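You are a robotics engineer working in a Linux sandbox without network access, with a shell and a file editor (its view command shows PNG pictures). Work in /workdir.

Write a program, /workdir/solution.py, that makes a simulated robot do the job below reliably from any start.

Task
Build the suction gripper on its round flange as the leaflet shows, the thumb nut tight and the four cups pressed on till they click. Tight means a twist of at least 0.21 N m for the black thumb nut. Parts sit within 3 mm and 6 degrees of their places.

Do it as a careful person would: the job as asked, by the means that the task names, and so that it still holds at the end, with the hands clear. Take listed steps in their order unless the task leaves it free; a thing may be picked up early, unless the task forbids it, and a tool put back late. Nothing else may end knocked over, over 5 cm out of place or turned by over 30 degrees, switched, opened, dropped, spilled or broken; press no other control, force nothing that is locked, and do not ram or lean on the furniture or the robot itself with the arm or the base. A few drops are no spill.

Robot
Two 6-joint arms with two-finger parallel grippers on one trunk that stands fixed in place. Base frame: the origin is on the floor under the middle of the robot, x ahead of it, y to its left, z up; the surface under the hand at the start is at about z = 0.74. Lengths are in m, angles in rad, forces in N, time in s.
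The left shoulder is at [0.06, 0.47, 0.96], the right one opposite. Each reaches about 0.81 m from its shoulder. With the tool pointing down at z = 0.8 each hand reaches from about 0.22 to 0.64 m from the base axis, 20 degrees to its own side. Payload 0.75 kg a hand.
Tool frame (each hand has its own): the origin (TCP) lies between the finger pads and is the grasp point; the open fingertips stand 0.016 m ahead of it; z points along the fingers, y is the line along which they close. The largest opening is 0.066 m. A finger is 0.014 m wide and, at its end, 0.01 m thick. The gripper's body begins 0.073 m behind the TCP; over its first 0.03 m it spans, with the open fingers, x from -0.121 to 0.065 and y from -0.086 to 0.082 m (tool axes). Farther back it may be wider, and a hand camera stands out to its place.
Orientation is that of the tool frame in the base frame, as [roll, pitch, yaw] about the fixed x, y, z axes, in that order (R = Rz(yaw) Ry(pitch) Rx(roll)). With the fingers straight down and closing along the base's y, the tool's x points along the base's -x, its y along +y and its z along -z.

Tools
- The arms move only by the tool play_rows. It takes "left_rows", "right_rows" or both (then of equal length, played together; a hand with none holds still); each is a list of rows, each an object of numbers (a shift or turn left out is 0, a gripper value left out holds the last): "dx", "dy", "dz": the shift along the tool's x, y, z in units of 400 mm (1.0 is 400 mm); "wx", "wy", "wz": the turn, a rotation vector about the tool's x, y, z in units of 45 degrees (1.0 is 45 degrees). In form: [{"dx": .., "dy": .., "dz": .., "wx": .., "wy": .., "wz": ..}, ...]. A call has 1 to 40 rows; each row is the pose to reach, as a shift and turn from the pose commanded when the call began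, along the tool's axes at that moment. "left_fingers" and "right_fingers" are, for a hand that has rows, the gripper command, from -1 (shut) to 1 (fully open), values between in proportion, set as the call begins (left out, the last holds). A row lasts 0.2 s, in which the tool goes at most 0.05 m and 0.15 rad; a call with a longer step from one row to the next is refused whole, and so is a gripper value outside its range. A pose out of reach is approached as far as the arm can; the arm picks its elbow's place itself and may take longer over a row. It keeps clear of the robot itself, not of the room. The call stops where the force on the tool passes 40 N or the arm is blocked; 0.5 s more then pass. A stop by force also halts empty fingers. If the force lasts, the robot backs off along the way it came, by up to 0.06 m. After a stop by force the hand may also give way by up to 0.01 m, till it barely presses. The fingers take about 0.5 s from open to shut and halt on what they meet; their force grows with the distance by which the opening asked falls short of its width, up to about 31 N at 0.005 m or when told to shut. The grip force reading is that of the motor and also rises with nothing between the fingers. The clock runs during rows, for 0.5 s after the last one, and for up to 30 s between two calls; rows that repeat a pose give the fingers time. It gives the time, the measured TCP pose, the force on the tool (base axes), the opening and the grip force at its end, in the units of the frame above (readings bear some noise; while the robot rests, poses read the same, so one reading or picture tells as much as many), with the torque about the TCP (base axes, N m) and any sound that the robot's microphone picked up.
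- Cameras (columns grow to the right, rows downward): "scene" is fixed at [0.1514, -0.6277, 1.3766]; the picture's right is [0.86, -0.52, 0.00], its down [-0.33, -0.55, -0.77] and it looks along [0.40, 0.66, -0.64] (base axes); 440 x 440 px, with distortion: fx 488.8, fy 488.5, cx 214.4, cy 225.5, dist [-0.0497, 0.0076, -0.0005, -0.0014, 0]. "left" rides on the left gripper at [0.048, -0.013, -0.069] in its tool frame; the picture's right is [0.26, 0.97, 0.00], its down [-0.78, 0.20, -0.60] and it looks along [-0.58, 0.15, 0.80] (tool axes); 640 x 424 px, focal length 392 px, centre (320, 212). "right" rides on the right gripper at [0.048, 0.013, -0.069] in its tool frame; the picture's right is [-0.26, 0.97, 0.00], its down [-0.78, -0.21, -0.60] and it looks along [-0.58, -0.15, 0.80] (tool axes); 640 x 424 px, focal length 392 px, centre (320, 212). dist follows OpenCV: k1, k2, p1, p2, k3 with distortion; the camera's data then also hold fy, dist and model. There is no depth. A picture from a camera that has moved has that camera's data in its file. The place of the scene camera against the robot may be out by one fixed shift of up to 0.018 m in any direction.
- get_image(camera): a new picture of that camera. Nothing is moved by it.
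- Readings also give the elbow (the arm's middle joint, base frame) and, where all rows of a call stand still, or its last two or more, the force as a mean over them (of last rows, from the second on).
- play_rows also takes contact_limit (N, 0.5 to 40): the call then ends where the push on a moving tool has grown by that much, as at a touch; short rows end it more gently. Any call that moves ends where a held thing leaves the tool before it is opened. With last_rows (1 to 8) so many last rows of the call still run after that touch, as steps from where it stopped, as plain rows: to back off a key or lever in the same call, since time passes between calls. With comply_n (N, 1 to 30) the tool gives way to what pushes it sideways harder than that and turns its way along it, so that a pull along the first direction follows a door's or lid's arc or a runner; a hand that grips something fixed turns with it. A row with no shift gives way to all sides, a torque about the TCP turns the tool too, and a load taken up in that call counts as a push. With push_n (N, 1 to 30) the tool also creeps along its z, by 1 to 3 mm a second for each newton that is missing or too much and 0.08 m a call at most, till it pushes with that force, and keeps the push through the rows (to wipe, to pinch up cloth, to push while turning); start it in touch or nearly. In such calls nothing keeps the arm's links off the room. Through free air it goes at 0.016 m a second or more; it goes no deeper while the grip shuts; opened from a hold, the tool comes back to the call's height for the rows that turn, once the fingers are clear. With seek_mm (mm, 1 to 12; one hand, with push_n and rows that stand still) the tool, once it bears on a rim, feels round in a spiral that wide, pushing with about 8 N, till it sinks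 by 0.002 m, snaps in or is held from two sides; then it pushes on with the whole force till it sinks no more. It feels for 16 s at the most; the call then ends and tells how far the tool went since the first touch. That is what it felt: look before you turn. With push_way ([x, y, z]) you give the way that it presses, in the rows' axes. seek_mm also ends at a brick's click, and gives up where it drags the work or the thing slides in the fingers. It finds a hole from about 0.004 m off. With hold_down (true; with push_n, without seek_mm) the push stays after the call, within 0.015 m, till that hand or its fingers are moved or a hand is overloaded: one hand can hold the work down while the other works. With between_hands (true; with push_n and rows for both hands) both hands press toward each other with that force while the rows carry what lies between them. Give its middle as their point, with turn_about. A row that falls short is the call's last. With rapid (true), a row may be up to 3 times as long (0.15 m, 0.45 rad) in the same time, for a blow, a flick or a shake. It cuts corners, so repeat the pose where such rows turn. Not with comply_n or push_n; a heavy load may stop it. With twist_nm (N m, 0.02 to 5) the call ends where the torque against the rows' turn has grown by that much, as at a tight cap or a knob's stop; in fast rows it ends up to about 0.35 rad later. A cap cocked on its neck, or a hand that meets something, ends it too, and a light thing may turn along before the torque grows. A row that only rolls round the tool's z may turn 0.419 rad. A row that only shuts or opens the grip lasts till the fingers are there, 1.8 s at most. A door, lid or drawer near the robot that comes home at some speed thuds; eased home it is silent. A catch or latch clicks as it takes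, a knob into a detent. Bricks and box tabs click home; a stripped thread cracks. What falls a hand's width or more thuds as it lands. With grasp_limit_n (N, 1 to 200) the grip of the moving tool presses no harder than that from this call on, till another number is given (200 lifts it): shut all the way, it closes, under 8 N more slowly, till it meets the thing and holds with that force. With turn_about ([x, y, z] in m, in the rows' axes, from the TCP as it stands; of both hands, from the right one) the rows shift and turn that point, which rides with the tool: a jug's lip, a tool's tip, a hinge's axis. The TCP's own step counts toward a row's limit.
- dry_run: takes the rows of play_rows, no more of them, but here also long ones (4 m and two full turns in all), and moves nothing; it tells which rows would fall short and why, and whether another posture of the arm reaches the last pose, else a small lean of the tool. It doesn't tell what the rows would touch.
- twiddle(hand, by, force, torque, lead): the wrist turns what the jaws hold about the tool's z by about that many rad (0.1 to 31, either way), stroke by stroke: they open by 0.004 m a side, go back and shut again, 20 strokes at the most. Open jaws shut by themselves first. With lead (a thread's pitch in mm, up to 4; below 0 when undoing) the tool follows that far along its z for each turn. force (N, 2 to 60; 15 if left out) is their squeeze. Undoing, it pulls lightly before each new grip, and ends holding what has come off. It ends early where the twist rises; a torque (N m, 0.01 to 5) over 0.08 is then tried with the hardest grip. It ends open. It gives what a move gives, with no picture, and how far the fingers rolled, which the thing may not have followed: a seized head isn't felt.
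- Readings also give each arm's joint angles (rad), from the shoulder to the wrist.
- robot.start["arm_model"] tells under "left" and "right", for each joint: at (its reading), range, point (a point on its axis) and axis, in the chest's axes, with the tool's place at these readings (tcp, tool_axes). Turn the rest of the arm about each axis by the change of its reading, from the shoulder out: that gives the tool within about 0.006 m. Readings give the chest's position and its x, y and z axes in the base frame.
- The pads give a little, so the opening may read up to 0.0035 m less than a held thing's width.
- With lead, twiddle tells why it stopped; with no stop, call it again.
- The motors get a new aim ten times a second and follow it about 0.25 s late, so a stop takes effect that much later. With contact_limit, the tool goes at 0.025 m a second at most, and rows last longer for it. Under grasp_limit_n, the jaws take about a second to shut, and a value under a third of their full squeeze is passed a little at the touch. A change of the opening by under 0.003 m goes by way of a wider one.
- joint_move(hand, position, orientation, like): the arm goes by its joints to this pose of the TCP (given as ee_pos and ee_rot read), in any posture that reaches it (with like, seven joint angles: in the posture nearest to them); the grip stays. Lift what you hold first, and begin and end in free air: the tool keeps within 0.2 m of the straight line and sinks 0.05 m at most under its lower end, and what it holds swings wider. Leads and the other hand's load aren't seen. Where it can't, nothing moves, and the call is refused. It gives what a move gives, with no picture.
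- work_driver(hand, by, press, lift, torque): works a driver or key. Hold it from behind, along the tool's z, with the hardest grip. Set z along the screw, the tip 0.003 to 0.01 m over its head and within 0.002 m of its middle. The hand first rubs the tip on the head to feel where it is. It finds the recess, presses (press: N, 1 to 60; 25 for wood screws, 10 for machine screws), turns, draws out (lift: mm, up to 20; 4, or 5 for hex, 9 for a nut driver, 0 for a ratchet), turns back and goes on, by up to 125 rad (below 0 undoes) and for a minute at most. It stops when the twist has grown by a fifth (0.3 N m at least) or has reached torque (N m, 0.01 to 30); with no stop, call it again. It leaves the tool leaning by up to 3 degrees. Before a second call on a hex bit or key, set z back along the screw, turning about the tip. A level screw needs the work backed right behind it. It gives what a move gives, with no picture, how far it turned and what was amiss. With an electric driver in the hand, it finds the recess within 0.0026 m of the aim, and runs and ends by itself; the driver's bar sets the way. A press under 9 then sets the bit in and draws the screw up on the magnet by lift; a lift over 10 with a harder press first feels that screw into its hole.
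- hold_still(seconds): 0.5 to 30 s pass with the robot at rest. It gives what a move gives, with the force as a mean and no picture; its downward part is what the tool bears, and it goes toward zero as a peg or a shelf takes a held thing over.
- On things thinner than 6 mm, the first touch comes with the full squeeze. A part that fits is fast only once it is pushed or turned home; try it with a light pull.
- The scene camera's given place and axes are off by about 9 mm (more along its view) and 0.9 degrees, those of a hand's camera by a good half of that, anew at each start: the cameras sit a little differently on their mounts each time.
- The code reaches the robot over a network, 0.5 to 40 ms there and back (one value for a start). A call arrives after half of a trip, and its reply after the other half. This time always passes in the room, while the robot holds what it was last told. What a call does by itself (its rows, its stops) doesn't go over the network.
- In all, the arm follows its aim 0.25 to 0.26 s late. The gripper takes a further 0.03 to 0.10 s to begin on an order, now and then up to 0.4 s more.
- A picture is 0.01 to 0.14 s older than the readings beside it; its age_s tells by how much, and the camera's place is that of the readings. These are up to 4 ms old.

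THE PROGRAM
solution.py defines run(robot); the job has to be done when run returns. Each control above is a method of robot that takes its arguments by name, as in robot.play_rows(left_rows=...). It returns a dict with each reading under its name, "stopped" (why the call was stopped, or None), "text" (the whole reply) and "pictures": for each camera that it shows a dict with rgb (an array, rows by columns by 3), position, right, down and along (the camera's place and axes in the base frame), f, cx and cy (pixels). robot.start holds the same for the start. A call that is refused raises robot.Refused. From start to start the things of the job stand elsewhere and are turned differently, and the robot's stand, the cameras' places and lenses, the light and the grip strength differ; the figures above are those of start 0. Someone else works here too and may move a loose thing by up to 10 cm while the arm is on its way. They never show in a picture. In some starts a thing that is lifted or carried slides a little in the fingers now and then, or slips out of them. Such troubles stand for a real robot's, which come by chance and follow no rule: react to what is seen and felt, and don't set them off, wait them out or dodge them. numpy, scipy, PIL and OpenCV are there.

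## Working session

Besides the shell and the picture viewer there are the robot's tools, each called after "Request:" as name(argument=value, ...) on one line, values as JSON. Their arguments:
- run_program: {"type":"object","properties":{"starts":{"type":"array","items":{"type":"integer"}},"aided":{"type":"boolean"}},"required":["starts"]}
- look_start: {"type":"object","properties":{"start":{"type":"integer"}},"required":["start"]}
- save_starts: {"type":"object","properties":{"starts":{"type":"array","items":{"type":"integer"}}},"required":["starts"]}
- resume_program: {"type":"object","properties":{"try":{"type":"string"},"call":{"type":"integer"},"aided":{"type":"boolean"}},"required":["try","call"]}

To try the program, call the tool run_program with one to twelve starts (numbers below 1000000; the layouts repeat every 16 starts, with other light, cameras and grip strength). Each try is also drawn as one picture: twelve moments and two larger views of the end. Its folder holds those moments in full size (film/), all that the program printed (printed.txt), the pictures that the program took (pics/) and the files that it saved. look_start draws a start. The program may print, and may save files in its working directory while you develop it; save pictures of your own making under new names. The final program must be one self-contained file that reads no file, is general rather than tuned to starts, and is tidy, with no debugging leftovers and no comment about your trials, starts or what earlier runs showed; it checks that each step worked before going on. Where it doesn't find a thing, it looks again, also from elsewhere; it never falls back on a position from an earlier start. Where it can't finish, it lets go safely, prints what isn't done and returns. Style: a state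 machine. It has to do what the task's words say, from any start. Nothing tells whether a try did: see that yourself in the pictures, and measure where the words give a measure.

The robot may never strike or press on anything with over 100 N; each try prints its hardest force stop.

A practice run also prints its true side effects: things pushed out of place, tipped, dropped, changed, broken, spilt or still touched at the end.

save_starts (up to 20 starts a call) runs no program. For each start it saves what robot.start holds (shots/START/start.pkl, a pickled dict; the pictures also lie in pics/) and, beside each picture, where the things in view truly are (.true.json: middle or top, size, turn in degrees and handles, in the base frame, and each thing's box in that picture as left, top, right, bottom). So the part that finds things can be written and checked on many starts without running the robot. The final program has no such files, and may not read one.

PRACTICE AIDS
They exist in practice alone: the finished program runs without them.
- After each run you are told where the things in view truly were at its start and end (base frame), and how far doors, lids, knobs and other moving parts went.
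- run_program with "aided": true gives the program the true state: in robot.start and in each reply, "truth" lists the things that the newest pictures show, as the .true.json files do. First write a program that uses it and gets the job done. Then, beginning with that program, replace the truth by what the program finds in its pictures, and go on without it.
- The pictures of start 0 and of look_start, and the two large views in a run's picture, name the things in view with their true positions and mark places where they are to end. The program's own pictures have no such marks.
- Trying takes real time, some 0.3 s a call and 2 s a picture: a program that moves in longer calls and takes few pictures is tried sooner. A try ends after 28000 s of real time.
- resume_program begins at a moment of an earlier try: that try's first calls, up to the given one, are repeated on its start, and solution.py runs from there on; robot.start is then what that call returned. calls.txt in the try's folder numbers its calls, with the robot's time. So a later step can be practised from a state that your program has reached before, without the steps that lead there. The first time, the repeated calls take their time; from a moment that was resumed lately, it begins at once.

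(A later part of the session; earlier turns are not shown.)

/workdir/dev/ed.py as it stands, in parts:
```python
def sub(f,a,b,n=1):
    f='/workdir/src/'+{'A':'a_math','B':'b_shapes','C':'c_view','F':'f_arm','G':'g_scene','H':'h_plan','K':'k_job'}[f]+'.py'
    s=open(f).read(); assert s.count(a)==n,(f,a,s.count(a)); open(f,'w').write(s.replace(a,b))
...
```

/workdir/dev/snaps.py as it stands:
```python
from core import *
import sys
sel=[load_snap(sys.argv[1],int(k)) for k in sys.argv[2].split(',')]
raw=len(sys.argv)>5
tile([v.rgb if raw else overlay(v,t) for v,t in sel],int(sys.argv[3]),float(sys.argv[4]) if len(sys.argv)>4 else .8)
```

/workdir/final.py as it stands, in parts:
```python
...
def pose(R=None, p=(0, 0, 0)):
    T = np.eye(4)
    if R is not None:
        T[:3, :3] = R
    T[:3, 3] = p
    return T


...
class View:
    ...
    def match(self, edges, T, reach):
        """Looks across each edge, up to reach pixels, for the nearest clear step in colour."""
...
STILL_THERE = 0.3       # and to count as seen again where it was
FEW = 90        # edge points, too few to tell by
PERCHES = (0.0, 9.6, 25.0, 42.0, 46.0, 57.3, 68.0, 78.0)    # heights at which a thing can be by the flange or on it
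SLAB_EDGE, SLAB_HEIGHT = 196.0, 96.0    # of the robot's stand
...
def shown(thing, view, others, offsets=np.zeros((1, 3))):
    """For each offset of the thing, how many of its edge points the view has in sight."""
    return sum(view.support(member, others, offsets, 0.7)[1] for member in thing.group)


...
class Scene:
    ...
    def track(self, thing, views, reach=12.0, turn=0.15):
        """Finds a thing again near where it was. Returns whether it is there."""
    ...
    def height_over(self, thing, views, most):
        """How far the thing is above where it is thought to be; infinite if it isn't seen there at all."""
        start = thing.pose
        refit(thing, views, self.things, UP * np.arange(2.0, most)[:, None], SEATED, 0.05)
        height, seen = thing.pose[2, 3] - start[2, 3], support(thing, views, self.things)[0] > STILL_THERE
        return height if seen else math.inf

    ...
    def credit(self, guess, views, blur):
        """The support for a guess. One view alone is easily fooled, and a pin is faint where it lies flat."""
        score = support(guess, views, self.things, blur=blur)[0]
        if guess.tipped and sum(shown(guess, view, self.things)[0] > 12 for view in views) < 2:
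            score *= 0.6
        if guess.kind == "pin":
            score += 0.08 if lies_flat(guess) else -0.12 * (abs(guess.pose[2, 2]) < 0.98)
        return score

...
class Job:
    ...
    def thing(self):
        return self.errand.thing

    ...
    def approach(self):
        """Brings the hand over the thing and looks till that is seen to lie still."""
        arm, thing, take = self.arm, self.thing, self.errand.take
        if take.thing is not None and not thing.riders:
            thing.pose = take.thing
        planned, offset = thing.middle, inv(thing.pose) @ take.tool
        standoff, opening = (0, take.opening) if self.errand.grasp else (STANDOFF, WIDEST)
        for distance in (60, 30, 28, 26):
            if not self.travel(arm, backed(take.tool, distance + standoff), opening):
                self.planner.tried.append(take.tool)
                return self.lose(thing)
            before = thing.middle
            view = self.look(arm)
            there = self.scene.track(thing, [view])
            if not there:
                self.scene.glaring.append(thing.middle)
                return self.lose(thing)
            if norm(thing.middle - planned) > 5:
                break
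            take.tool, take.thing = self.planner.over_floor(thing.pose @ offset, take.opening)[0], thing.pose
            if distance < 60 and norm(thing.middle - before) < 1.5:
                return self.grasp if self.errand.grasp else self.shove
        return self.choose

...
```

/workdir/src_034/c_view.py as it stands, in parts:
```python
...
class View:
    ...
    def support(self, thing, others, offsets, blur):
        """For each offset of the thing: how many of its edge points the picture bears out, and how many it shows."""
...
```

Request:
run_program(starts=[1030,1031,1032,1033,1034,1035,1036,1037])

```text
start 1030: the program ran to its end; ended at 2251 s after 1195 calls; force stops 0; side effects: none; picture: runs/034_start1030/film.png
truly, at the start (base frame, m): gripper flange middle [0.541, 0.206, 0.777], turned 13.0 degrees; dowel pin middle [0.389, 0.094, 0.755], turned -127.0 degrees; dowel pin middle [0.419, 0.003, 0.755], turned 134.0 degrees; red gasket middle [0.297, 0.267, 0.742], turned 6.0 degrees; blue cup frame middle [0.554, 0.009, 0.758], turned -31.0 degrees; thick washer middle [0.553, -0.172, 0.742], turned 5.0 degrees; black thumb nut middle [0.305, -0.158, 0.747], turned 154.0 degrees; orange suction cup middle [0.428, -0.164, 0.762], turned 93.0 degrees; orange suction cup middle [0.293, -0.255, 0.754], turned -33.0 degrees; orange suction cup middle [0.376, -0.031, 0.754], turned 60.0 degrees; orange suction cup middle [0.404, -0.048, 0.76], turned 4.0 degrees; wooden rest block middle [0.325, 0.2, 0.747], turned -90.0 degrees; wooden parts board middle [0.426, -0.193, 0.749], turned -85.0 degrees
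truly, at the end (base frame, m): gripper flange middle [0.284, 0.012, 0.777], turned 135.0 degrees; dowel pin middle [0.266, 0.031, 0.783], turned 179.0 degrees; dowel pin middle [0.303, -0.007, 0.783], turned -150.0 degrees; red gasket middle [0.285, 0.013, 0.784], turned 136.0 degrees; blue cup frame middle [0.285, 0.012, 0.804], turned 135.0 degrees; black thumb nut middle [0.284, 0.012, 0.809], turned -69.0 degrees; orange suction cup middle [0.27, 0.075, 0.826], turned -163.0 degrees; orange suction cup middle [0.3, -0.05, 0.826], turned -12.0 degrees; orange suction cup middle [0.348, -0.002, 0.826], turned -93.0 degrees; orange suction cup middle [0.222, 0.027, 0.826], turned -169.0 degrees; new element middle [0.395, -0.59, 0.767], turned -90.0 degrees; wooden rest block middle [0.325, 0.2, 0.747], turned -90.0 degrees; wooden parts board middle [0.426, -0.193, 0.749], turned -85.0 degrees; clogged element middle [0.435, -0.74, 0.799], turned -90.0 degrees
The suction gripper is built.

start 1031: the program ran to its end; ended at 1926 s after 1044 calls; force stops 0; side effects: none; picture: runs/034_start1031/film.png
truly, at the start (base frame, m): gripper flange middle [0.435, 0.165, 0.777], turned -120.0 degrees; dowel pin middle [0.414, 0.071, 0.755], turned 80.0 degrees; dowel pin middle [0.508, -0.124, 0.763], turned -15.0 degrees; red gasket middle [0.361, 0.396, 0.742], turned 30.0 degrees; blue cup frame middle [0.52, 0.355, 0.758], turned -149.0 degrees; thick washer middle [0.386, -0.153, 0.742], turned 45.0 degrees; black thumb nut middle [0.32, 0.089, 0.747], turned 102.0 degrees; orange suction cup middle [0.63, -0.106, 0.754], turned 20.0 degrees; orange suction cup middle [0.309, 0.01, 0.754], turned 72.0 degrees; orange suction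 cup middle [0.326, -0.106, 0.754], turned -36.0 degrees; orange suction cup middle [0.577, 0.196, 0.754], turned 129.0 degrees; wooden parts board middle [0.451, -0.078, 0.749], turned -83.0 degrees
truly, at the end (base frame, m): gripper flange middle [0.473, 0.182, 0.777], turned -168.0 degrees; dowel pin middle [0.447, 0.175, 0.783], turned -87.0 degrees; dowel pin middle [0.5, 0.187, 0.783], turned 25.0 degrees; red gasket middle [0.474, 0.182, 0.784], turned -168.0 degrees; blue cup frame middle [0.472, 0.182, 0.804], turned -168.0 degrees; thick washer middle [0.473, 0.181, 0.8], turned 27.0 degrees; black thumb nut middle [0.473, 0.182, 0.809], turned 35.0 degrees; orange suction cup middle [0.411, 0.203, 0.826], turned 155.0 degrees; orange suction cup middle [0.519, 0.227, 0.826], turned -21.0 degrees; orange suction cup middle [0.426, 0.137, 0.826], turned -82.0 degrees; orange suction cup middle [0.533, 0.16, 0.826], turned -20.0 degrees; wooden rest block middle [0.375, 0.3, 0.747], turned -90.0 degrees; new element middle [0.445, -0.49, 0.767], turned -90.0 degrees; clogged element middle [0.485, -0.64, 0.799], turned -90.0 degrees; red mushroom head middle [0.395, 0.66, 0.754], turned -90.0 degrees; orange lamp lens middle [0.36, 0.73, 0.751], turned -90.0 degrees
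The suction gripper is built.

start 1032: the program ran to its end; ended at 1869 s after 1060 calls; force stops 0; side effects: none; picture: runs/034_start1032/film.png
truly, at the start (base frame, m): gripper flange middle [0.423, 0.058, 0.777], turned -171.0 degrees; dowel pin middle [0.341, -0.214, 0.755], turned -119.0 degrees; dowel pin middle [0.32, 0.161, 0.755], turned 102.0 degrees; red gasket middle [0.617, 0.185, 0.742], turned 159.0 degrees; blue cup frame middle [0.497, 0.314, 0.758], turned -103.0 degrees; thick washer middle [0.509, -0.282, 0.742], turned -63.0 degrees; black thumb nut middle [0.322, 0.117, 0.747], turned -120.0 degrees; orange suction cup middle [0.318, 0.281, 0.754], turned -162.0 degrees; orange suction cup middle [0.618, -0.244, 0.754], turned 179.0 degrees; orange suction cup middle [0.558, 0.028, 0.754], turned -70.0 degrees; orange suction cup middle [0.544, 0.105, 0.754], turned -20.0 degrees; wooden parts board middle [0.485, -0.125, 0.749], turned -90.0 degrees; wooden rest block middle [0.375, 0.25, 0.747], turned -90.0 degrees
truly, at the end (base frame, m): gripper flange middle [0.433, 0.121, 0.777], turned 60.0 degrees; dowel pin middle [0.419, 0.098, 0.783], turned 95.0 degrees; dowel pin middle [0.342, 0.213, 0.744], turned -137.0 degrees; red gasket middle [0.432, 0.122, 0.784], turned 60.0 degrees; blue cup frame middle [0.433, 0.121, 0.804], turned -121.0 degrees; black thumb nut middle [0.433, 0.121, 0.809], turned -88.0 degrees; orange suction cup middle [0.491, 0.151, 0.826], turned 79.0 degrees; orange suction cup middle [0.434, 0.056, 0.826], turned -164.0 degrees; orange suction cup middle [0.432, 0.186, 0.826], turned -159.0 degrees; orange suction cup middle [0.376, 0.091, 0.826], turned -147.0 degrees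; wooden rest block middle [0.375, 0.25, 0.747], turned -90.0 degrees; new element middle [0.445, -0.54, 0.767], turned -90.0 degrees; white fuse middle [0.52, 0.623, 0.765], turned -90.0 degrees; clogged element middle [0.485, -0.69, 0.799], turned -90.0 degrees; wooden parts board middle [0.485, -0.125, 0.749], turned -90.0 degrees
The suction gripper is built.

start 1033: the program ran to its end; ended at 2398 s after 1419 calls; force stops 0; side effects: none; picture: runs/034_start1033/film.png
truly, at the start (base frame, m): gripper flange middle [0.389, -0.047, 0.777], turned -91.0 degrees; dowel pin middle [0.526, -0.408, 0.755], turned 162.0 degrees; dowel pin middle [0.326, 0.048, 0.755], turned -141.0 degrees; red gasket middle [0.397, 0.056, 0.742], turned -160.0 degrees; blue cup frame middle [0.533, 0.03, 0.758], turned -165.0 degrees; thick washer middle [0.279, -0.183, 0.742], turned -116.0 degrees; black thumb nut middle [0.286, -0.102, 0.747], turned 81.0 degrees; orange suction cup middle [0.297, -0.011, 0.754], turned -141.0 degrees; orange suction cup middle [0.575, -0.155, 0.754], turned 12.0 degrees; orange suction cup middle [0.317, -0.316, 0.754], turned -43.0 degrees; orange suction cup middle [0.586, -0.245, 0.754], turned 120.0 degrees; wooden rest block middle [0.325, 0.1, 0.747], turned -90.0 degrees; wooden parts board middle [0.435, -0.275, 0.749], turned -90.0 degrees
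truly, at the end (base frame, m): gripper flange middle [0.459, 0.176, 0.777], turned -38.0 degrees; dowel pin middle [0.438, 0.193, 0.783], turned -109.0 degrees; dowel pin middle [0.481, 0.16, 0.783], turned 18.0 degrees; red gasket middle [0.46, 0.176, 0.784], turned 142.0 degrees; blue cup frame middle [0.46, 0.176, 0.804], turned 142.0 degrees; black thumb nut middle [0.459, 0.176, 0.809], turned -80.0 degrees; orange suction cup middle [0.396, 0.183, 0.826], turned 38.0 degrees; orange suction cup middle [0.525, 0.169, 0.826], turned 118.0 degrees; orange suction cup middle [0.438, 0.237, 0.826], turned 75.0 degrees; orange suction cup middle [0.483, 0.116, 0.826], turned -105.0 degrees; grey fuse cap middle [0.38, 0.53, 0.754], turned -90.0 degrees; white fuse middle [0.47, 0.473, 0.765], turned -90.0 degrees; wooden parts board middle [0.435, -0.275, 0.749], turned -90.0 degrees; white fuse middle [0.47, 0.513, 0.765], turned -90.0 degrees; clear relay middle [0.545, 0.485, 0.766], turned -90.0 degrees; dark parts rack middle [0.505, 0.535, 0.75], turned -90.0 degrees
The suction gripper is built.

start 1034: the program ran to its end; ended at 1222 s after 381 calls; force stops 0; side effects: none; picture: runs/034_start1034/film.png
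truly, at the start (base frame, m): gripper flange middle [0.372, 0.171, 0.777], turned -179.0 degrees; dowel pin middle [0.481, -0.029, 0.763], turned -157.0 degrees; dowel pin middle [0.428, -0.194, 0.763], turned -172.0 degrees; red gasket middle [0.381, 0.386, 0.742], turned -58.0 degrees; blue cup frame middle [0.543, 0.352, 0.758], turned 141.0 degrees; thick washer middle [0.379, 0.084, 0.742], turned 113.0 degrees; black thumb nut middle [0.292, -0.178, 0.747], turned -37.0 degrees; orange suction cup middle [0.384, 0.283, 0.754], turned 175.0 degrees; orange suction cup middle [0.28, -0.032, 0.754], turned 71.0 degrees; orange suction cup middle [0.297, 0.082, 0.754], turned 14.0 degrees; orange suction cup middle [0.545, 0.125, 0.754], turned -74.0 degrees; wooden rest block middle [0.325, 0.3, 0.747], turned -90.0 degrees; wooden parts board middle [0.421, -0.099, 0.749], turned -91.0 degrees; white fuse middle [0.47, 0.673, 0.765], turned -90.0 degrees; gripper leaflet middle [0.771, 0.13, 0.873], turned -83.0 degrees; clear relay middle [0.545, 0.685, 0.766], turned -90.0 degrees
truly, at the end (base frame, m): gripper flange middle [0.371, 0.172, 0.777], turned -179.0 degrees; dowel pin middle [0.344, 0.171, 0.783], turned 13.0 degrees; dowel pin middle [0.398, 0.172, 0.783], turned 93.0 degrees; red gasket middle [0.383, 0.209, 0.752], turned -179.0 degrees; blue cup frame middle [0.543, 0.352, 0.758], turned 141.0 degrees; thick washer middle [0.379, 0.084, 0.742], turned 113.0 degrees; black thumb nut middle [0.292, -0.178, 0.747], turned -37.0 degrees; orange suction cup middle [0.384, 0.283, 0.754], turned 175.0 degrees; orange suction cup middle [0.28, -0.032, 0.754], turned 71.0 degrees; orange suction cup middle [0.297, 0.082, 0.754], turned 14.0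 degrees; orange suction cup middle [0.545, 0.125, 0.754], turned -74.0 degrees; new element middle [0.395, -0.49, 0.767], turned -90.0 degrees; wooden rest block middle [0.325, 0.3, 0.747], turned -90.0 degrees; clogged element middle [0.435, -0.64, 0.799], turned -90.0 degrees; red mushroom head middle [0.345, 0.66, 0.754], turned -90.0 degrees; orange lamp lens middle [0.31, 0.73, 0.751], turned -90.0 degrees
Not done: gasket, frame, washer, nut, cup, cup, cup, cup (the gasket would not go on).

start 1035: the program ran to its end; ended at 2300 s after 1206 calls; force stops 0; side effects: none; picture: runs/034_start1035/film.png
truly, at the start (base frame, m): gripper flange middle [0.239, 0.049, 0.777], turned 83.0 degrees; dowel pin middle [0.282, -0.079, 0.755], turned 68.0 degrees; dowel pin middle [0.454, -0.015, 0.755], turned 129.0 degrees; red gasket middle [0.27, 0.209, 0.752], turned -90.0 degrees; blue cup frame middle [0.408, 0.174, 0.758], turned -69.0 degrees; thick washer middle [0.449, -0.367, 0.742], turned 28.0 degrees; black thumb nut middle [0.557, -0.108, 0.747], turned -29.0 degrees; orange suction cup middle [0.262, -0.237, 0.754], turned -46.0 degrees; orange suction cup middle [0.376, -0.08, 0.754], turned -46.0 degrees; orange suction cup middle [0.409, 0.059, 0.754], turned -171.0 degrees; orange suction cup middle [0.381, 0.001, 0.754], turned 171.0 degrees; wooden rest block middle [0.238, 0.185, 0.747], turned -110.0 degrees; wooden parts board middle [0.385, -0.225, 0.749], turned -90.0 degrees; red mushroom head middle [0.295, 0.51, 0.754], turned -90.0 degrees; white fuse middle [0.42, 0.523, 0.765], turned -90.0 degrees; clear relay middle [0.495, 0.535, 0.766], turned -90.0 degrees
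truly, at the end (base frame, m): gripper flange middle [0.508, 0.231, 0.777], turned -75.0 degrees; dowel pin middle [0.501, 0.257, 0.783], turned -41.0 degrees; dowel pin middle [0.515, 0.205, 0.783], turned -156.0 degrees; red gasket middle [0.508, 0.23, 0.784], turned 105.0 degrees; blue cup frame middle [0.508, 0.23, 0.804], turned 105.0 degrees; black thumb nut middle [0.508, 0.231, 0.809], turned 54.0 degrees; orange suction cup middle [0.46, 0.274, 0.826], turned -128.0 degrees; orange suction cup middle [0.489, 0.168, 0.826], turned 24.0 degrees; orange suction cup middle [0.555, 0.185, 0.826], turned -37.0 degrees; orange suction cup middle [0.526, 0.292, 0.826], turned 132.0 degrees; red mushroom head middle [0.295, 0.51, 0.754], turned -90.0 degrees; white fuse middle [0.42, 0.523, 0.765], turned -90.0 degrees; grey fuse cap middle [0.33, 0.58, 0.754], turned -90.0 degrees; white fuse middle [0.42, 0.563, 0.765], turned -90.0 degrees; orange lamp lens middle [0.26, 0.58, 0.751], turned -90.0 degrees; wooden parts board middle [0.385, -0.225, 0.749], turned -90.0 degrees
The suction gripper is built.

start 1036: the program ran to its end; ended at 1519 s after 904 calls; force stops 1, the hardest at 43 N; side effects: none; picture: runs/034_start1036/film.png
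truly, at the start (base frame, m): gripper flange middle [0.534, 0.337, 0.777], turned 159.0 degrees; dowel pin middle [0.325, -0.157, 0.755], turned -13.0 degrees; dowel pin middle [0.461, -0.059, 0.763], turned -41.0 degrees; red gasket middle [0.415, 0.157, 0.742], turned 38.0 degrees; blue cup frame middle [0.569, 0.182, 0.758], turned 80.0 degrees; thick washer middle [0.307, -0.009, 0.742], turned -151.0 degrees; black thumb nut middle [0.496, 0.051, 0.747], turned -100.0 degrees; orange suction cup middle [0.351, 0.067, 0.754], turned -96.0 degrees; orange suction cup middle [0.437, 0.042, 0.754], turned -35.0 degrees; orange suction cup middle [0.582, 0.023, 0.754], turned -101.0 degrees; orange suction cup middle [0.414, -0.04, 0.762], turned 67.0 degrees; wooden rest block middle [0.375, 0.25, 0.747], turned -90.0 degrees; wooden parts board middle [0.462, -0.12, 0.749], turned -95.0 degrees
truly, at the end (base frame, m): gripper flange middle [0.489, 0.29, 0.777], turned 119.0 degrees; dowel pin middle [0.501, 0.266, 0.783], turned -50.0 degrees; dowel pin middle [0.476, 0.314, 0.783], turned 151.0 degrees; red gasket middle [0.489, 0.29, 0.784], turned 119.0 degrees; blue cup frame middle [0.488, 0.289, 0.804], turned -62.0 degrees; thick washer middle [0.488, 0.29, 0.8], turned 59.0 degrees; black thumb nut middle [0.489, 0.29, 0.809], turned 109.0 degrees; orange suction cup middle [0.484, 0.225, 0.826], turned -72.0 degrees; orange suction cup middle [0.493, 0.354, 0.826], turned -15.0 degrees; orange suction cup middle [0.432, 0.322, 0.826], turned -179.0 degrees; orange suction cup middle [0.544, 0.257, 0.826], turned 112.0 degrees; wooden rest block middle [0.375, 0.25, 0.747], turned -90.0 degrees; new element middle [0.445, -0.54, 0.767], turned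 -90.0 degrees; orange lamp lens middle [0.36, 0.68, 0.751], turned -90.0 degrees; white fuse middle [0.52, 0.623, 0.765], turned -90.0 degrees; clogged element middle [0.485, -0.69, 0.799], turned -90.0 degrees
The suction gripper is built.

start 1037: the program ran to its end; ended at 1508 s after 897 calls; force stops 0; side effects: none; picture: runs/034_start1037/film.png
truly, at the start (base frame, m): gripper flange middle [0.455, -0.01, 0.777], turned -90.0 degrees; dowel pin middle [0.362, -0.074, 0.755], turned -78.0 degrees; dowel pin middle [0.579, -0.095, 0.755], turned -23.0 degrees; red gasket middle [0.347, 0.014, 0.742], turned -15.0 degrees; blue cup frame middle [0.489, 0.165, 0.758], turned 84.0 degrees; thick washer middle [0.49, -0.09, 0.742], turned -93.0 degrees; black thumb nut middle [0.309, -0.287, 0.747], turned -99.0 degrees; orange suction cup middle [0.559, -0.027, 0.754], turned -152.0 degrees; orange suction cup middle [0.457, -0.306, 0.762], turned -41.0 degrees; orange suction cup middle [0.572, -0.332, 0.754], turned -98.0 degrees; orange suction cup middle [0.596, -0.244, 0.754], turned -129.0 degrees; wooden parts board middle [0.447, -0.243, 0.749], turned -104.0 degrees; wooden rest block middle [0.375, 0.15, 0.747], turned -90.0 degrees; new element middle [0.445, -0.64, 0.767], turned -90.0 degrees
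truly, at the end (base frame, m): gripper flange middle [0.379, 0.239, 0.777], turned -14.0 degrees; dowel pin middle [0.353, 0.245, 0.783], turned 174.0 degrees; dowel pin middle [0.405, 0.233, 0.783], turned 88.0 degrees; red gasket middle [0.379, 0.239, 0.784], turned -13.0 degrees; blue cup frame middle [0.379, 0.239, 0.804], turned -14.0 degrees; black thumb nut middle [0.379, 0.239, 0.809], turned 165.0 degrees; orange suction cup middle [0.318, 0.219, 0.826], turned -44.0 degrees; orange suction cup middle [0.441, 0.259, 0.826], turned -32.0 degrees; orange suction cup middle [0.425, 0.193, 0.826], turned 38.0 degrees; orange suction cup middle [0.334, 0.285, 0.826], turned -46.0 degrees; red mushroom head middle [0.395, 0.51, 0.754], turned -90.0 degrees; orange lamp lens middle [0.36, 0.58, 0.751], turned -90.0 degrees; grey fuse cap middle [0.43, 0.58, 0.754], turned -90.0 degrees; wooden parts board middle [0.447, -0.243, 0.749], turned -104.0 degrees; white fuse middle [0.52, 0.523, 0.765], turned -90.0 degrees; white fuse middle [0.52, 0.563, 0.765], turned -90.0 degrees
The suction gripper is built.
```

```bash
cd /workdir; grep -v "snap\|down \|refit\|heave\|so far" runs/034_start1032/log.txt | cut -c1-150 | awk '/FORCED/{c++} c>=1' | head -120
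```

```text
  FORCED DROP pin [411. 144. 825.] off [ 8. -8. 57.]
== recover 97 t 172
  slipped F [-1.3 -0.7  0.7] M [ 0.01 -0.03  0.02] w 0.2 g 16
== release 97 t 172
  work [-0.115 -0.005 -0.387 -0.001] sup 0.77
    height [-0.103 -0.058 -0.115 -0.    -0.002 -0.   ] sup 0.29
  CHECK [('pin', inf)]
  work [-0.106 -0.049 -0.036  0.   ] sup 0.77
    height [-0.091  0.003  0.183  0.002 -0.002  0.   ] sup 0.31
  CHECK [('pin', np.float64(0.2))]
== choose 113 t 204
  errand r pin    (339,-210) cost 3.0 take 0.2 lean 7 open 16 slant 7 -> [335.   0.] 0
== approach 113 t 204
  seen True [-0.2 -0.2  0. ] sup 0.71
  seen True [-0.1 -0.1  0.1] sup 0.71
== grasp 118 t 219
  shut [-1.1  0.3 -1. ] F [0.4 1.7 0.6] M [-0.06  0.11 -0.01] w 6.6 g 20
== lift 123 t 225
  in hand [ 0.513 -0.014 -1.293  0.002 -0.005 -0.   ] w 6.6
== aim 126 t 228
  in hand [ 0.539 -0.04  -1.369  0.001 -0.004 -0.   ] w 6.6
== leave 134 t 241
== choose 139 t 246
  errand l pin    (334,0) cost 0.5 take 0.4 lean 7 open 16 slant 7 -> seat
== approach 139 t 246
  seen True [ 0.4 -0.2 -0. ] sup 0.50
  seen True [ 0.6 -0.1 -0. ] sup 0.49
== grasp 144 t 256
  shut [-0.4 -1.8 -0.3] F [ 0.2 -1.7 -0.3] M [0.11 0.08 0.03] w 6.7 g 20
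== lift 149 t 262
  in hand [-0.365  0.08  -0.05  -0.003  0.001  0.   ] w 6.7
== aim 152 t 264
== align 152 t 264
  in hand [-0.377  0.026 -0.012 -0.001  0.015  0.   ] w 6.7
  flange True [ 0.343 -0.102  0.004  0.002] sup 0.82
  in hand [-0.37   0.027 -0.071 -0.001  0.011  0.   ] w 6.7
  flange True [-0.248 -0.012 -0.104 -0.   ] sup 0.80
== hover 156 t 268
== insert 161 t 274
  step 0 [-0.3  0.9 13.2] F [-1.8  1.5  1.1] M [0.01 0.04 0.02] w 7.3 g 20 
  step 0 [-0.1  0.3 10.7] F [-1.9  2.   1.5] M [-0.03 -0.04 -0.03] w 7.3 g 20 
  step 0 [-0.3  0.2  9.1] F [0.5 0.3 0.5] M [0.04 0.06 0.03] w 7.3 g 20 
  step 0 [0.1 0.1 7.4] F [ 0.8 -0.3  1.7] M [0.1  0.07 0.02] w 7.3 g 20 
  step 0 [0.5 0.2 4.9] F [-0.7 -0.6  1.9] M [ 0.11  0.08 -0.02] w 7.3 g 20 
  step 0 [0.5 0.2 2.4] F [-0.6  0.   2.1] M [0.11 0.11 0.  ] w 7.3 g 20 
  step 0 [ 0.9  0.5 -0.1] F [ 0.6 -0.6  2.9] M [ 0.11  0.11 -0.01] w 7.3 g 20 
== judge 168 t 280
  in hand [-0.283  0.015 -0.221 -0.     0.005  0.   ] w 7.3
  flange True [ 0.442 -0.041  0.029  0.001] sup 0.75
  off [ 0.6 -0.3  0. ]
== release 169 t 280
  work [-0.603  0.17  -0.028 -0.002] sup 0.73
    height [ 0.047  0.156  0.016 -0.    -0.001  0.   ] sup 0.51
  CHECK [('pin', np.float64(0.0))]
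== choose 179 t 298
  errand l gasket (611,190) cost 3.8 take 2.1 lean 22 open 16 slant 22 -> seat
== approach 179 t 298
  seen True [-0.1  0.2  0.2] sup 0.86
  seen True [0.5 0.1 0.2] sup 0.87
== grasp 183 t 305
  shut [0.7 0.9 1.3] F [-1.1  0.3  0.2] M [-0.02 -0.07  0.  ] w 32.8 g 20
== lift 189 t 312
  in hand [ 0.911 -0.04   1.718  0.002  0.002  0.003] w 32.8
== aim 192 t 315
== align 192 t 315
  in hand [ 0.92  -0.038  1.769  0.002  0.001  0.003] w 32.8
  aside [-60. -20.  10.] 225.0
  in hand [ 0.934 -0.027  1.768  0.002  0.001  0.003] w 32.8
  flange True [-0.186 -0.129 -0.005  0.005] sup 0.52
  in hand [ 0.931 -0.042  1.713  0.003  0.002  0.003] w 32.8
  flange True [ 0.43  -0.218  0.024 -0.004] sup 0.61
== hover 199 t 323
== insert 204 t 328
  step 0 [ 1.2  0.6 33.2] F [-0.3  1.2  1.2] M [ 0.11  0.1  -0.02] w 32.8 g 20 
  step 0 [-0.9 -0.  30.3] F [-2.9  2.6  1.2] M [-0.06 -0.13 -0.01] w 32.8 g 20 
  step 0 [ 0.8  0.  30.3] F [-3.4  3.3  3.7] M [0.14 0.16 0.01] w 32.8 g 20 
  step 0 [ 0.8  0.2 30. ] F [-4.2  3.5  4.9] M [0.13 0.16 0.02] w 32.8 g 20 
  step 1 [ 2.5  0.6 29.4] F [-1.6  1.4  3.2] M [-0.09 -0.04 -0.04] w 32.8 g 20 
  step 0 [ 1.3  0.7 29.2] F [-1.8  1.9  4. ] M [-0.03 -0.01  0.  ] w 32.8 g 20 
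  step 0 [ 1.5  0.6 29.2] F [-1.9  1.9  3.5] M [ 0.    0.02 -0.02] w 32.8 g 20 
  step 0 [ 1.   0.3 28.3] F [-2.   2.2  5.7] M [-0.08 -0.03  0.01] w 33.0 g 20 
  step 1 [ 1.3  0.2 26.9] F [-3.   1.8  6.5] M [-0.01 -0.07 -0.03] w 32.8 g 20 
  step 0 [ 1.4  0.3 26.9] F [-2.6  1.3  7.2] M [ 0.09  0.1  -0.06] w 32.8 g 20 
  step 1 [ 1.4 -0.1 25.5] F [-2.4  2.5  6.9] M [0.09 0.04 0.  ] w 32.8 g 20 
  step 0 [ 1.1  0.5 25.5] F [-1.7  2.1  5. ] M [-0.08 -0.09  0.04] w 32.8 g 20 
  step 1 [ 2.   0.1 25.3] F [-0.7  1.6  8.1] M [ 0.18  0.17 -0.04] w 32.8 g 20 
  step 2 [ 1.8 -0.3 24.8] F [-2.8  2.6  7.5] M [ 0.15  0.16 -0.01] w 32.8 g 20 
  step 3 [ 2.3 -0.3 24.5] F [-0.2  0.8  4.8] M [0.03 0.09 0.  ] w 32.8 g 20 
  step 4 [ 2.1 -0.2 24.1] F [-3.5  2.5  6.3] M [-0.01 -0.02  0.03] w 32.8 g 20 
== judge 220 t 359
  in hand [ 1.273 -0.042  1.511 -0.001  0.021 -0.002] w 32.8
  flange True [ 1.752 -1.098  0.003  0.005] sup 0.69
  off [-0.6 -0.2 24.2]
== draw_out 221 t 359
== align 223 t 362
  in hand [ 1.301 -0.063  1.449 -0.002  0.02  -0.004] w 32.8
  aside [-60. -20.  10.] 225.0
  in hand [ 1.192 -0.078  1.322 -0.     0.019 -0.002] w 32.8
  flange False [0. 0. 0. 0.] sup 0.41
  in hand [ 1.506 -0.038  2.067 -0.002  0.057 -0.005] w 32.8
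  in hand [ 1.372 -0.046  1.157 -0.001  0.017 -0.   ] w 32.8
  in hand [ 1.554 -0.044  1.764 -0.003  0.051 -0.005] w 32.8
  work [-0.695 -0.053 -0.022 -0.002] sup 0.76
== aim 234 t 379
== align 234 t 379
  in hand [ 1.66  -0.069  1.722 -0.002  0.056 -0.005] w 32.8
  aside [-60. -20.  10.] 225.0
  in hand [ 1.394 -0.076  1.207 -0.001  0.025 -0.002] w 32.8
  flange False [0. 0. 0. 0.] sup 0.38
  in hand [ 1.748 -0.049  1.436 -0.001  0.065 -0.001] w 32.8
  in hand [ 1.415 -0.087  1.756 -0.     0.04  -0.001] w 32.8
  in hand [ 1.567 -0.045  1.697 -0.003  0.053 -0.005] w 32.8
  work [ 0.072 -0.112 -0.017  0.001] sup 0.80
== aim 245 t 402
== align 245 t 402
  in hand [ 1.609 -0.032  1.598 -0.003  0.045 -0.006] w 32.8
  aside [-60. -20.  10.] 225.0
  in hand [ 1.432 -0.053  1.036 -0.002  0.025 -0.002] w 32.8
  flange False [0. 0. 0. 0.] sup 0.35
  in hand [ 1.716 -0.034  1.582 -0.001  0.063 -0.001] w 32.8
```

```bash
cd /workdir; grep "FORCED\|errand\|found\|seen F\|shut\|CHECK\|slipped\|gone" runs/034_start1034/log.txt | cut -c1-150 | sed -n '8,70p'
```

```text
  errand r pin    (426,-189) cost 2.7 take 0.2 lean 7 open 16 slant 7 -> [315.  20.] 0
  shut [ 0.4 -1.2 -0.4] F [-1.4 -1.4  0.1] M [ 0.    0.05 -0.01] w 6.9 g 26
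  errand l pin    (313,18) cost 0.2 take 0.2 lean 0 open 16 slant 0 -> seat
  shut [ 0.4 -0.3  0.9] F [-1.3  0.4 -0.1] M [-0.02 -0.04  0.01] w 6.6 g 25
  CHECK [('pin', np.float64(0.3))]
  errand l pin    (340,184) cost 21.8 take 2.3 lean 0 open 0 slant 0 -> shove [ -0. -40.   0.]
   found pin [343.9 157.5 785.9] lean 90
  errand l pin    (343,157) cost 14.2 take 9.8 lean 44 open 10 slant 45 -> seat
  shut [-0.4 -0.2  0.3] F [-1.4  2.7 -1.1] M [-0.09 -0.01 -0.01] w 6.9 g 25
  CHECK [('pin', np.float64(0.2))]
  errand l gasket (373,390) cost 0.3 take 0.3 lean 0 open 16 slant 0 -> seat
  shut [-1.5  1.4 -1.3] F [1.5 0.5 0. ] M [0.02 0.09 0.04] w 33.1 g 25
  FORCED DROP gasket [368. 180. 852.] off [ 3.  5. 70.]
  slipped F [ 1.6 -0.4  1.3] M [0.07 0.06 0.  ] w 0.3 g 19
  CHECK [('gasket', inf)]
  CHECK [('gasket', inf)]
   found gasket [371.  208.8 764.3] lean 47
  errand l gasket (370,208) cost 22.5 take 3.3 lean 14 open 0 slant 0 -> shove [39. 10.  0.]
   found gasket [377.5 213.6 752.8] lean 175
  errand l gasket (377,213) cost 23.8 take 4.1 lean 0 open 0 slant 0 -> shove [39. 10.  0.]
  seen False [0. 0. 0.] sup 0.00
   found gasket [377.6 213.6 754.6] lean 177
  errand l gasket (377,213) cost 21.1 take 2.2 lean 0 open 0 slant 0 -> shove [39. 10.  0.]
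  seen False [0. 0. 0.] sup 0.00
   found gasket [377.4 213.5 753.3] lean 174
  errand l gasket (377,213) cost 23.3 take 3.8 lean 0 open 0 slant 0 -> shove [39. 10.  0.]
  seen False [0. 0. 0.] sup 0.00
   found gasket [377.4 213.5 752.8] lean 174
  errand l gasket (377,213) cost 23.9 take 4.2 lean 0 open 0 slant 0 -> shove [39. 10.  0.]
  seen False [0. 0. 0.] sup 0.00
   found gasket [377.5 213.7 755.3] lean 177
  errand l gasket (377,213) cost 20.5 take 1.6 lean 0 open 0 slant 0 -> shove [39. 10.  0.]
  errand l gasket (379,212) cost 21.4 take 2.2 lean 0 open 0 slant 0 -> shove [39. 10.  0.]
   found gasket [377.7 213.8 754.4] lean 174
  errand l gasket (377,213) cost 21.9 take 2.8 lean 0 open 0 slant 0 -> shove [39. 10.  0.]
  seen False [0. 0. 0.] sup 0.00
   found gasket [377.6 213.9 754.9] lean 175
  errand l gasket (377,213) cost 21.0 take 2.1 lean 0 open 0 slant 0 -> shove [39. 10.  0.]
  seen False [0. 0. 0.] sup 0.00
   found gasket [377.4 213.4 753.3] lean 177
  errand l gasket (377,213) cost 22.5 take 3.2 lean 0 open 0 slant 0 -> shove [39. 10.  0.]
  seen False [0. 0. 0.] sup 0.00
   found gasket [377.6 213.6 753.1] lean 177
  errand l gasket (377,213) cost 22.5 take 3.2 lean 0 open 0 slant 0 -> shove [39. 10.  0.]
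  seen False [0. 0. 0.] sup 0.00
   found gasket [377.5 213.5 753.3] lean 176
  errand l gasket (377,213) cost 22.7 take 3.4 lean 0 open 0 slant 0 -> shove [39. 10.  0.]
  seen False [0. 0. 0.] sup 0.00
   found gasket [377.5 213.6 753.4] lean 174
```

```bash
cd /workdir; python3 - <<'E'
import re,glob,numpy as np
from collections import defaultdict
D=defaultdict(list)
for f in sorted(glob.glob('/workdir/runs/0[23][0-9]_start*/log.txt')):
    r=f.split('/')[-2]
    if r[:3]<'025': continue
    sups=[]
    for l in open(f):
        m=re.match(r'    height .* sup (\S+)',l)
        if m: sups.append(float(m[1]))
        if l.startswith('  CHECK'):
            ks=re.findall(r"\('(\w+)'",l)
            for k,s in zip(ks,sups[-len(ks):]): D[k].append((s,r))
            sups=[]
for k,v in D.items():
    s=np.array([a for a,_ in v]); print(k,len(s),np.percentile(s,[1,5,10,25,50]).round(2),[(a,r[:3]+r[9:]) for a,r in sorted(v) if 0.2<a<0.45][:40])
E
grep -n "snap\|seen F" runs/034_start1034/log.txt | grep -B1 -A1 "seen F" | head -12
```

```text
pin 165 [0.11 0.29 0.5  0.57 0.6 ] [(0.22, '0321021'), (0.22, '0321021'), (0.29, '0341032'), (0.31, '0341032'), (0.43, '02786')]
gasket 81 [0.11 0.12 0.15 0.81 0.82] []
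frame 131 [0.26 0.68 0.71 0.72 0.75] []
washer 79 [0.18 0.27 0.29 0.81 0.83] [(0.24, '0321029'), (0.27, '029120'), (0.27, '029120'), (0.28, '0301009'), (0.28, '0301009'), (0.29, '033148'), (0.31, '033148')]
nut 128 [0.3  0.66 0.68 0.69 0.71] []
cup 503 [0.05 0.76 0.78 0.81 0.83] []
350:     [snap job 7]
358:  seen False [0. 0. 0.] sup 0.00
359:     [snap 63]
--
380:     [snap job 8]
388:  seen False [0. 0. 0.] sup 0.00
389:     [snap 67]
--
410:     [snap job 9]
418:  seen False [0. 0. 0.] sup 0.00
419:     [snap 71]
--
```

```bash
cd /workdir/dev; export OMP_NUM_THREADS=1 OPENBLAS_NUM_THREADS=1; python3 snaps.py 034_start1034 60,61,62,63 2 0.9
```

```text
(no output)
```

View /workdir/pics/a.png

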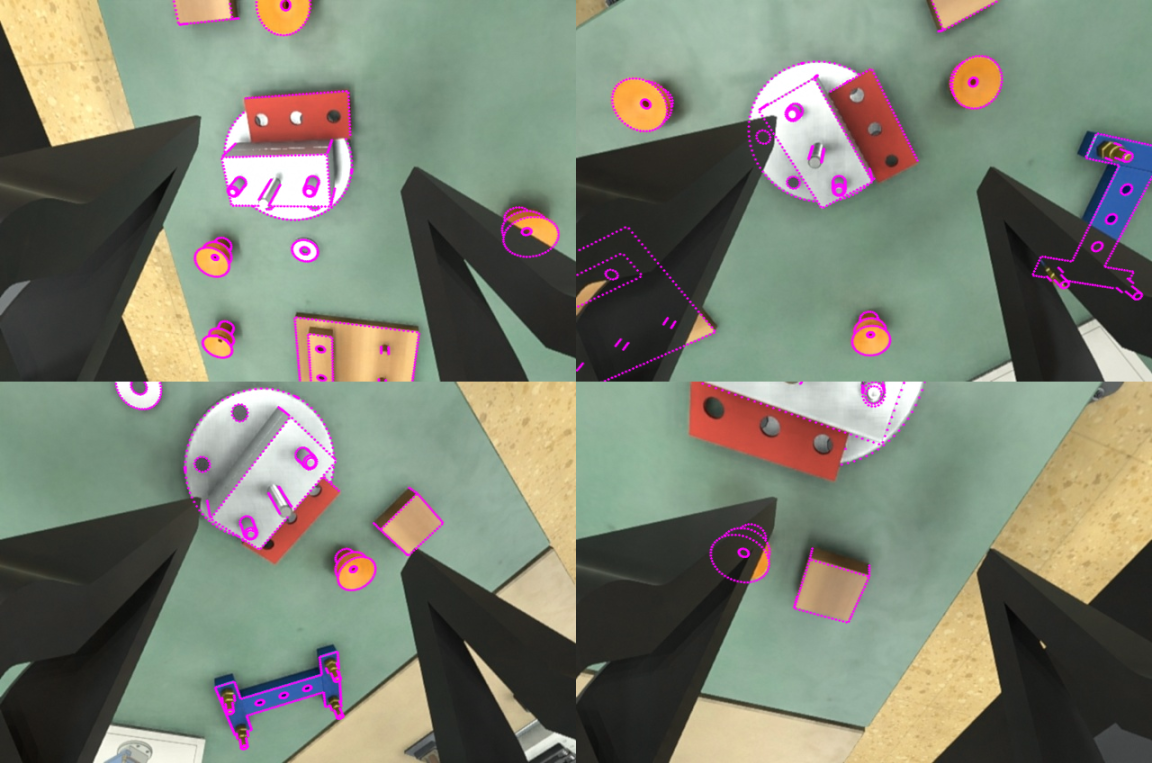

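```bash
cd /workdir/dev; export OMP_NUM_THREADS=1 OPENBLAS_NUM_THREADS=1; grep -n "def sees" -A8 ../src/c_view.py; grep -n "def support" -A26 ../src/c_view.py; cat > _e.py <<'E'
from ed import *
sub('G','''FEW = 90        # edge points, too few to tell by
''','''IN_SEAT = 0.38          # and as being in its seat, where the seat's own edges can pass for some of its
GLIMPSE, FEW = 12, 90   # numbers of edge points: too few to tell anything by, and too few to tell for sure
''')
sub('G','''        height, seen = thing.pose[2, 3] - start[2, 3], support(thing, views, self.things)[0] > STILL_THERE
''','''        height, seen = thing.pose[2, 3] - start[2, 3], support(thing, views, self.things)[0] > IN_SEAT
''')
sub('G','''shown(guess, view, self.things)[0] > 12 for view''','''shown(guess, view, self.things)[0] > GLIMPSE for view''')
sub('K','''            there = self.scene.track(thing, [view])
            log('  seen', there,''','''            there = shown(thing, view, self.scene.things)[0] <= GLIMPSE or self.scene.track(thing, [view])
            log('  seen', there,''')
E
python3 _e.py; cd ..; for r in 1030 1031 1033 1035 1036 1037; do echo "## $r"; grep "FORCED\|errand.*shove\|errand.*drag\|found\|seen F\|CHECK.*inf\|gone\|stopped\|Trace" runs/034_start$r/log.txt | cut -c1-110 | sed 's/  */ /g' | head -42; done
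```

```text
238:    def sees(self, thing):
239-        local = apply(inv(self.camera) @ thing.pose, thing.shape.skin[::5])
240-        return bool((self.shows(self.pixels(local)) & (local[:, 2] > 30) & (local[:, 2] < 520)).any())
241-
242-    def silhouettes(self, things, margin):
243-        cover = np.zeros(self.blind.shape, np.uint8)
244-        for thing in filter(self.sees, things):
245-            for skin in thing.shape.skins:
246-                uv = np.clip(self.project(apply(thing.pose, skin)), -3000, 3000)
221:    def support(self, thing, others, offsets, blur):
222-        """For each offset of the thing: how many of its edge points the picture bears out, and how many it shows."""
223-        edges = self.facing(thing, others)
224-        if not len(edges):
225-            return np.zeros((2, len(offsets)))
226-        edges = edges[::1 + len(edges) * len(offsets) // 12000]
227-        normals = self.trace(edges, thing.pose)[1]
228-        points = apply(inv(self.camera) @ thing.pose, edges[:, :3]).T.astype(np.float32)
229-        x, y, z = points[:, None] + (offsets @ self.camera[:3, :3]).T.astype(np.float32)[:, :, None]
230-        z = np.maximum(z, 1) / np.float32(self.f)
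231-        u, v = x / z + np.float32(self.centre[0]), y / z + np.float32(self.centre[1])
232-        flow = cv2.remap(self.flow(blur).view(np.float32).reshape(*self.blind.shape, 2), u, v, cv2.INTER_NEAREST)
233-        tint = cv2.remap(self.tint(KINDS[thing.kind].colour), u, v, cv2.INTER_NEAREST)
234-        weights = np.array([0, KINDS[thing.kind].off_colour, 1], np.float32)[tint]
235-        turn = (normals[:, 0] + 1j * normals[:, 1]) ** 2
236-        return ((flow[..., 0] * weights) @ turn.real + (flow[..., 1] * weights) @ turn.imag), (tint > 0).sum(1)
237-
238-    def sees(self, thing):
239-        local = apply(inv(self.camera) @ thing.pose, thing.shape.skin[::5])
240-        return bool((self.shows(self.pixels(local)) & (local[:, 2] > 30) & (local[:, 2] < 520)).any())
241-
242-    def silhouettes(self, things, margin):
243-        cover = np.zeros(self.blind.shape, np.uint8)
244-        for thing in filter(self.sees, things):
245-            for skin in thing.shape.skins:
246-                uv = np.clip(self.project(apply(thing.pose, skin)), -3000, 3000)
247-                cv2.fillConvexPoly(cover, cv2.convexHull(np.rint(uv).astype(np.int32)), 1)
## 1030
 FORCED DROP flange [535. 209. 840.]
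 flight stopped None F [-2.8 2.1 0.1] M [-0.04 -0.02 0.01] w 0.0 g 24
 FORCED DROP pin [420. -1. 785.]
 found pin [406.9 19.9 743.9] lean 90
 found pin [405.1 91.9 743.8] lean 90
 FORCED DROP frame [296. -12. 851.] off [ 11. -23. 65.]
 gone cup
 gone cup
 found frame [286.7 -63.8 764.1] lean 6
 found cup [375.2 -40.4 753. ] lean 73
 found cup [416.4 -77.4 752.6] lean 72
 FORCED DROP nut [ 299. -120. 875.]
 flight stopped None F [-1.8 -4. -0.2] M [-0.03 0.05 0. ] w 0.0 g 26
 found nut [ 307.6 -161.7 747.4] lean 0
 found nut [ 429. -392.7 747.5] lean 0
 FORCED DROP cup [301. -48. 836.] off [-0. 4. 24.]
 CHECK [('cup', inf)]
 CHECK [('cup', inf)]
 found cup [305. -15.7 819.2] lean 134
 found cup [379.3 127.6 752.5] lean 71
 errand r cup (416,-77) cost 15.4 take 2.2 lean 0 open 0 slant 0 -> shove [40. 0. 0.]
 found cup [442.3 -72. 752.5] lean 70
 errand l flange (283,12) cost 18.6 take 0.2 lean 0 open 16 slant 0 -> drag [ 0. 100. 0.]
 errand l cup (379,127) cost 21.9 take 4.2 lean 0 open 0 slant 0 -> shove [ 20. -35. 0.]
 found cup [395.8 103.3 752.3] lean 72
 errand l cup (395,103) cost 21.4 take 3.2 lean 0 open 0 slant 0 -> shove [-20. 35. 0.]
 found cup [383.3 115.3 753.4] lean 69
 errand l flange (283,111) cost 23.2 take 0.2 lean 0 open 16 slant 0 -> drag [ -0. -100. 0.]
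 found cup [415.9 135.5 752.5] lean 72
## 1031
 FORCED DROP pin [446. 191. 850.]
 flight stopped None F [-4.7 3. -0.3] M [-0.04 -0.07 0.01] w 0.1 g 22
 found pin [376.7 126.8 743.8] lean 90
 FORCED DROP flange [470. 178. 846.]
 flight stopped None F [ 4.8 -3. -1. ] M [ 0.02 0.11 -0.04] w 0.1 g 26
 found pin [335.6 150.4 743.9] lean 90
 flight stopped stopped in row 16 (left hand): the held thing left the tool; the commanded pose is now the me
 CHECK [('gasket', inf)]
 CHECK [('gasket', inf)]
 found gasket [486.6 229.7 750.5] lean 30
 errand l gasket (486,229) cost 16.8 take 2.4 lean 0 open 0 slant 0 -> shove [-28. 28. 0.]
 found gasket [485. 237.8 748.8] lean 22
 errand l gasket (484,237) cost 17.6 take 1.7 lean 0 open 0 slant 0 -> shove [ 39. -10. 0.]
 found gasket [516.9 239.1 742.1] lean 0
 FORCED DROP frame [493. 173. 845.] off [27. -7. 59.]
 gone cup
 found frame [540.1 203.8 764.2] lean 5
 found cup [638.7 262.9 754.3] lean 179
 FORCED DROP nut [466. 178. 828.]
 roll False q5 -1.46 z 824.4 F [-1.4 0.8 0.1] M [-0.22 -0.24 0. ] w 30.0 g 33 stopped in row 12 (left ha
 FORCED DROP cup [410. 199. 843.] off [-1. -5. 32.]
 CHECK [('cup', inf)]
 CHECK [('cup', inf)]
 found cup [348.6 136.9 754.3] lean 178
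 found cup [441.9 369.8 752. ] lean 69
 found cup [461. 368.3 752.3] lean 69
## 1033
 FORCED DROP pin [447. 130. 826.] off [ 18. -33. 58.]
 found pin [461.8 124. 753.5] lean 90
 found pin [325.2 218.3 743.9] lean 90
 found pin [324.2 218.2 743.9] lean 90
 found pin [305.8 190.3 743.9] lean 90
 found pin [308.4 190.5 743.9] lean 90
 found pin [326.2 160.1 743.9] lean 90
 found pin [325.8 161.2 744. ] lean 90
 FORCED DROP washer [ 282. -188. 872.]
 flight stopped None F [-2.2 -3.3 0.6] M [-0.1 0.08 0. ] w 0.1 g 17
 found washer [ 280.7 -189.8 742.2] lean 0
 seen False [0. 0. 0.] sup 0.00
 found nut [ 349.2 -160.2 747.6] lean 0
 FORCED DROP cup [365. 167. 853.] off [-35. -14. 42.]
 found cup [365.8 167.3 753.6] lean 0
## 1035
 FORCED DROP pin [273. -69. 850.]
 flight stopped None F [-1.7 -4.2 -1. ] M [ 0.12 -0.09 0.01] w 0.1 g 19
 found pin [292.7 -59.3 743.8] lean 90
 found pin [305. -41.6 743.9] lean 90
 errand l gasket (262,209) cost 14.6 take 4.4 lean 0 open 0 slant 0 -> shove [35. 20. 0.]
 found gasket [272.4 211.9 742.2] lean 0
 errand l gasket (272,211) cost 33.1 take 0.4 lean 0 open 0 slant 0 -> shove [ 0. 40. 0.]
 found gasket [277.7 243.4 742.3] lean 0
 FORCED DROP gasket [489. 254. 851.] off [-24. 24. 69.]
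 found gasket [490.1 277.8 752.3] lean 16
 FORCED DROP washer [510. 229. 850.] off [-4. -0. 51.]
 CHECK [('washer', inf)]
 CHECK [('washer', inf)]
 found washer [496.9 234.2 800.1] lean 1
 FORCED DROP cup [466. 274. 837.]
 found cup [478.9 330.9 752.3] lean 68
 errand l cup (478,330) cost 12.8 take 4.2 lean 14 open 0 slant 0 -> shove [-40. 0. 0.]
 found cup [460.8 329.4 752.1] lean 69
 errand l cup (460,329) cost 11.9 take 2.4 lean 0 open 0 slant 0 -> shove [-28. -28. 0.]
 found cup [442.1 314.1 752.8] lean 71
 found cup [380.7 171.1 753.3] lean 69
## 1036
 FORCED DROP pin [494. 380. 822.] off [-13. 34. 55.]
 found pin [493.7 379.2 755. ] lean 0
 found frame [563.9 184.3 757.7] lean 0
 FORCED DROP frame [561. 186. 798.]
 found frame [561.7 184. 757.8] lean 0
 FORCED DROP nut [464. 315. 829.] off [-4. 16. 27.]
 found nut [448.2 359.8 748.8] lean 20
 found nut [448.1 359.1 747.6] lean 0
 errand l nut (448,359) cost 13.7 take 0.5 lean 0 open 0 slant 0 -> shove [-40. 0. 0.]
 found nut [422.6 351.3 753.2] lean 168
 found nut [422.3 351.7 747.4] lean 0
 found nut [431.1 336. 747.4] lean 0
 found nut [341.4 324. 747.6] lean 0
## 1037
 FORCED DROP pin [357. 230. 822.] off [-7. 13. 54.]
 found pin [357.3 229.8 797.3] lean 0
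 FORCED DROP frame [384. 237. 820.]
 seen False [0. 0. 0.] sup 0.01
 found nut [ 366.8 -213.8 747.5] lean 0
 FORCED DROP nut [356. 220. 850.] off [-28. -17. 48.]
 found nut [356.9 219.5 805.7] lean 1
```

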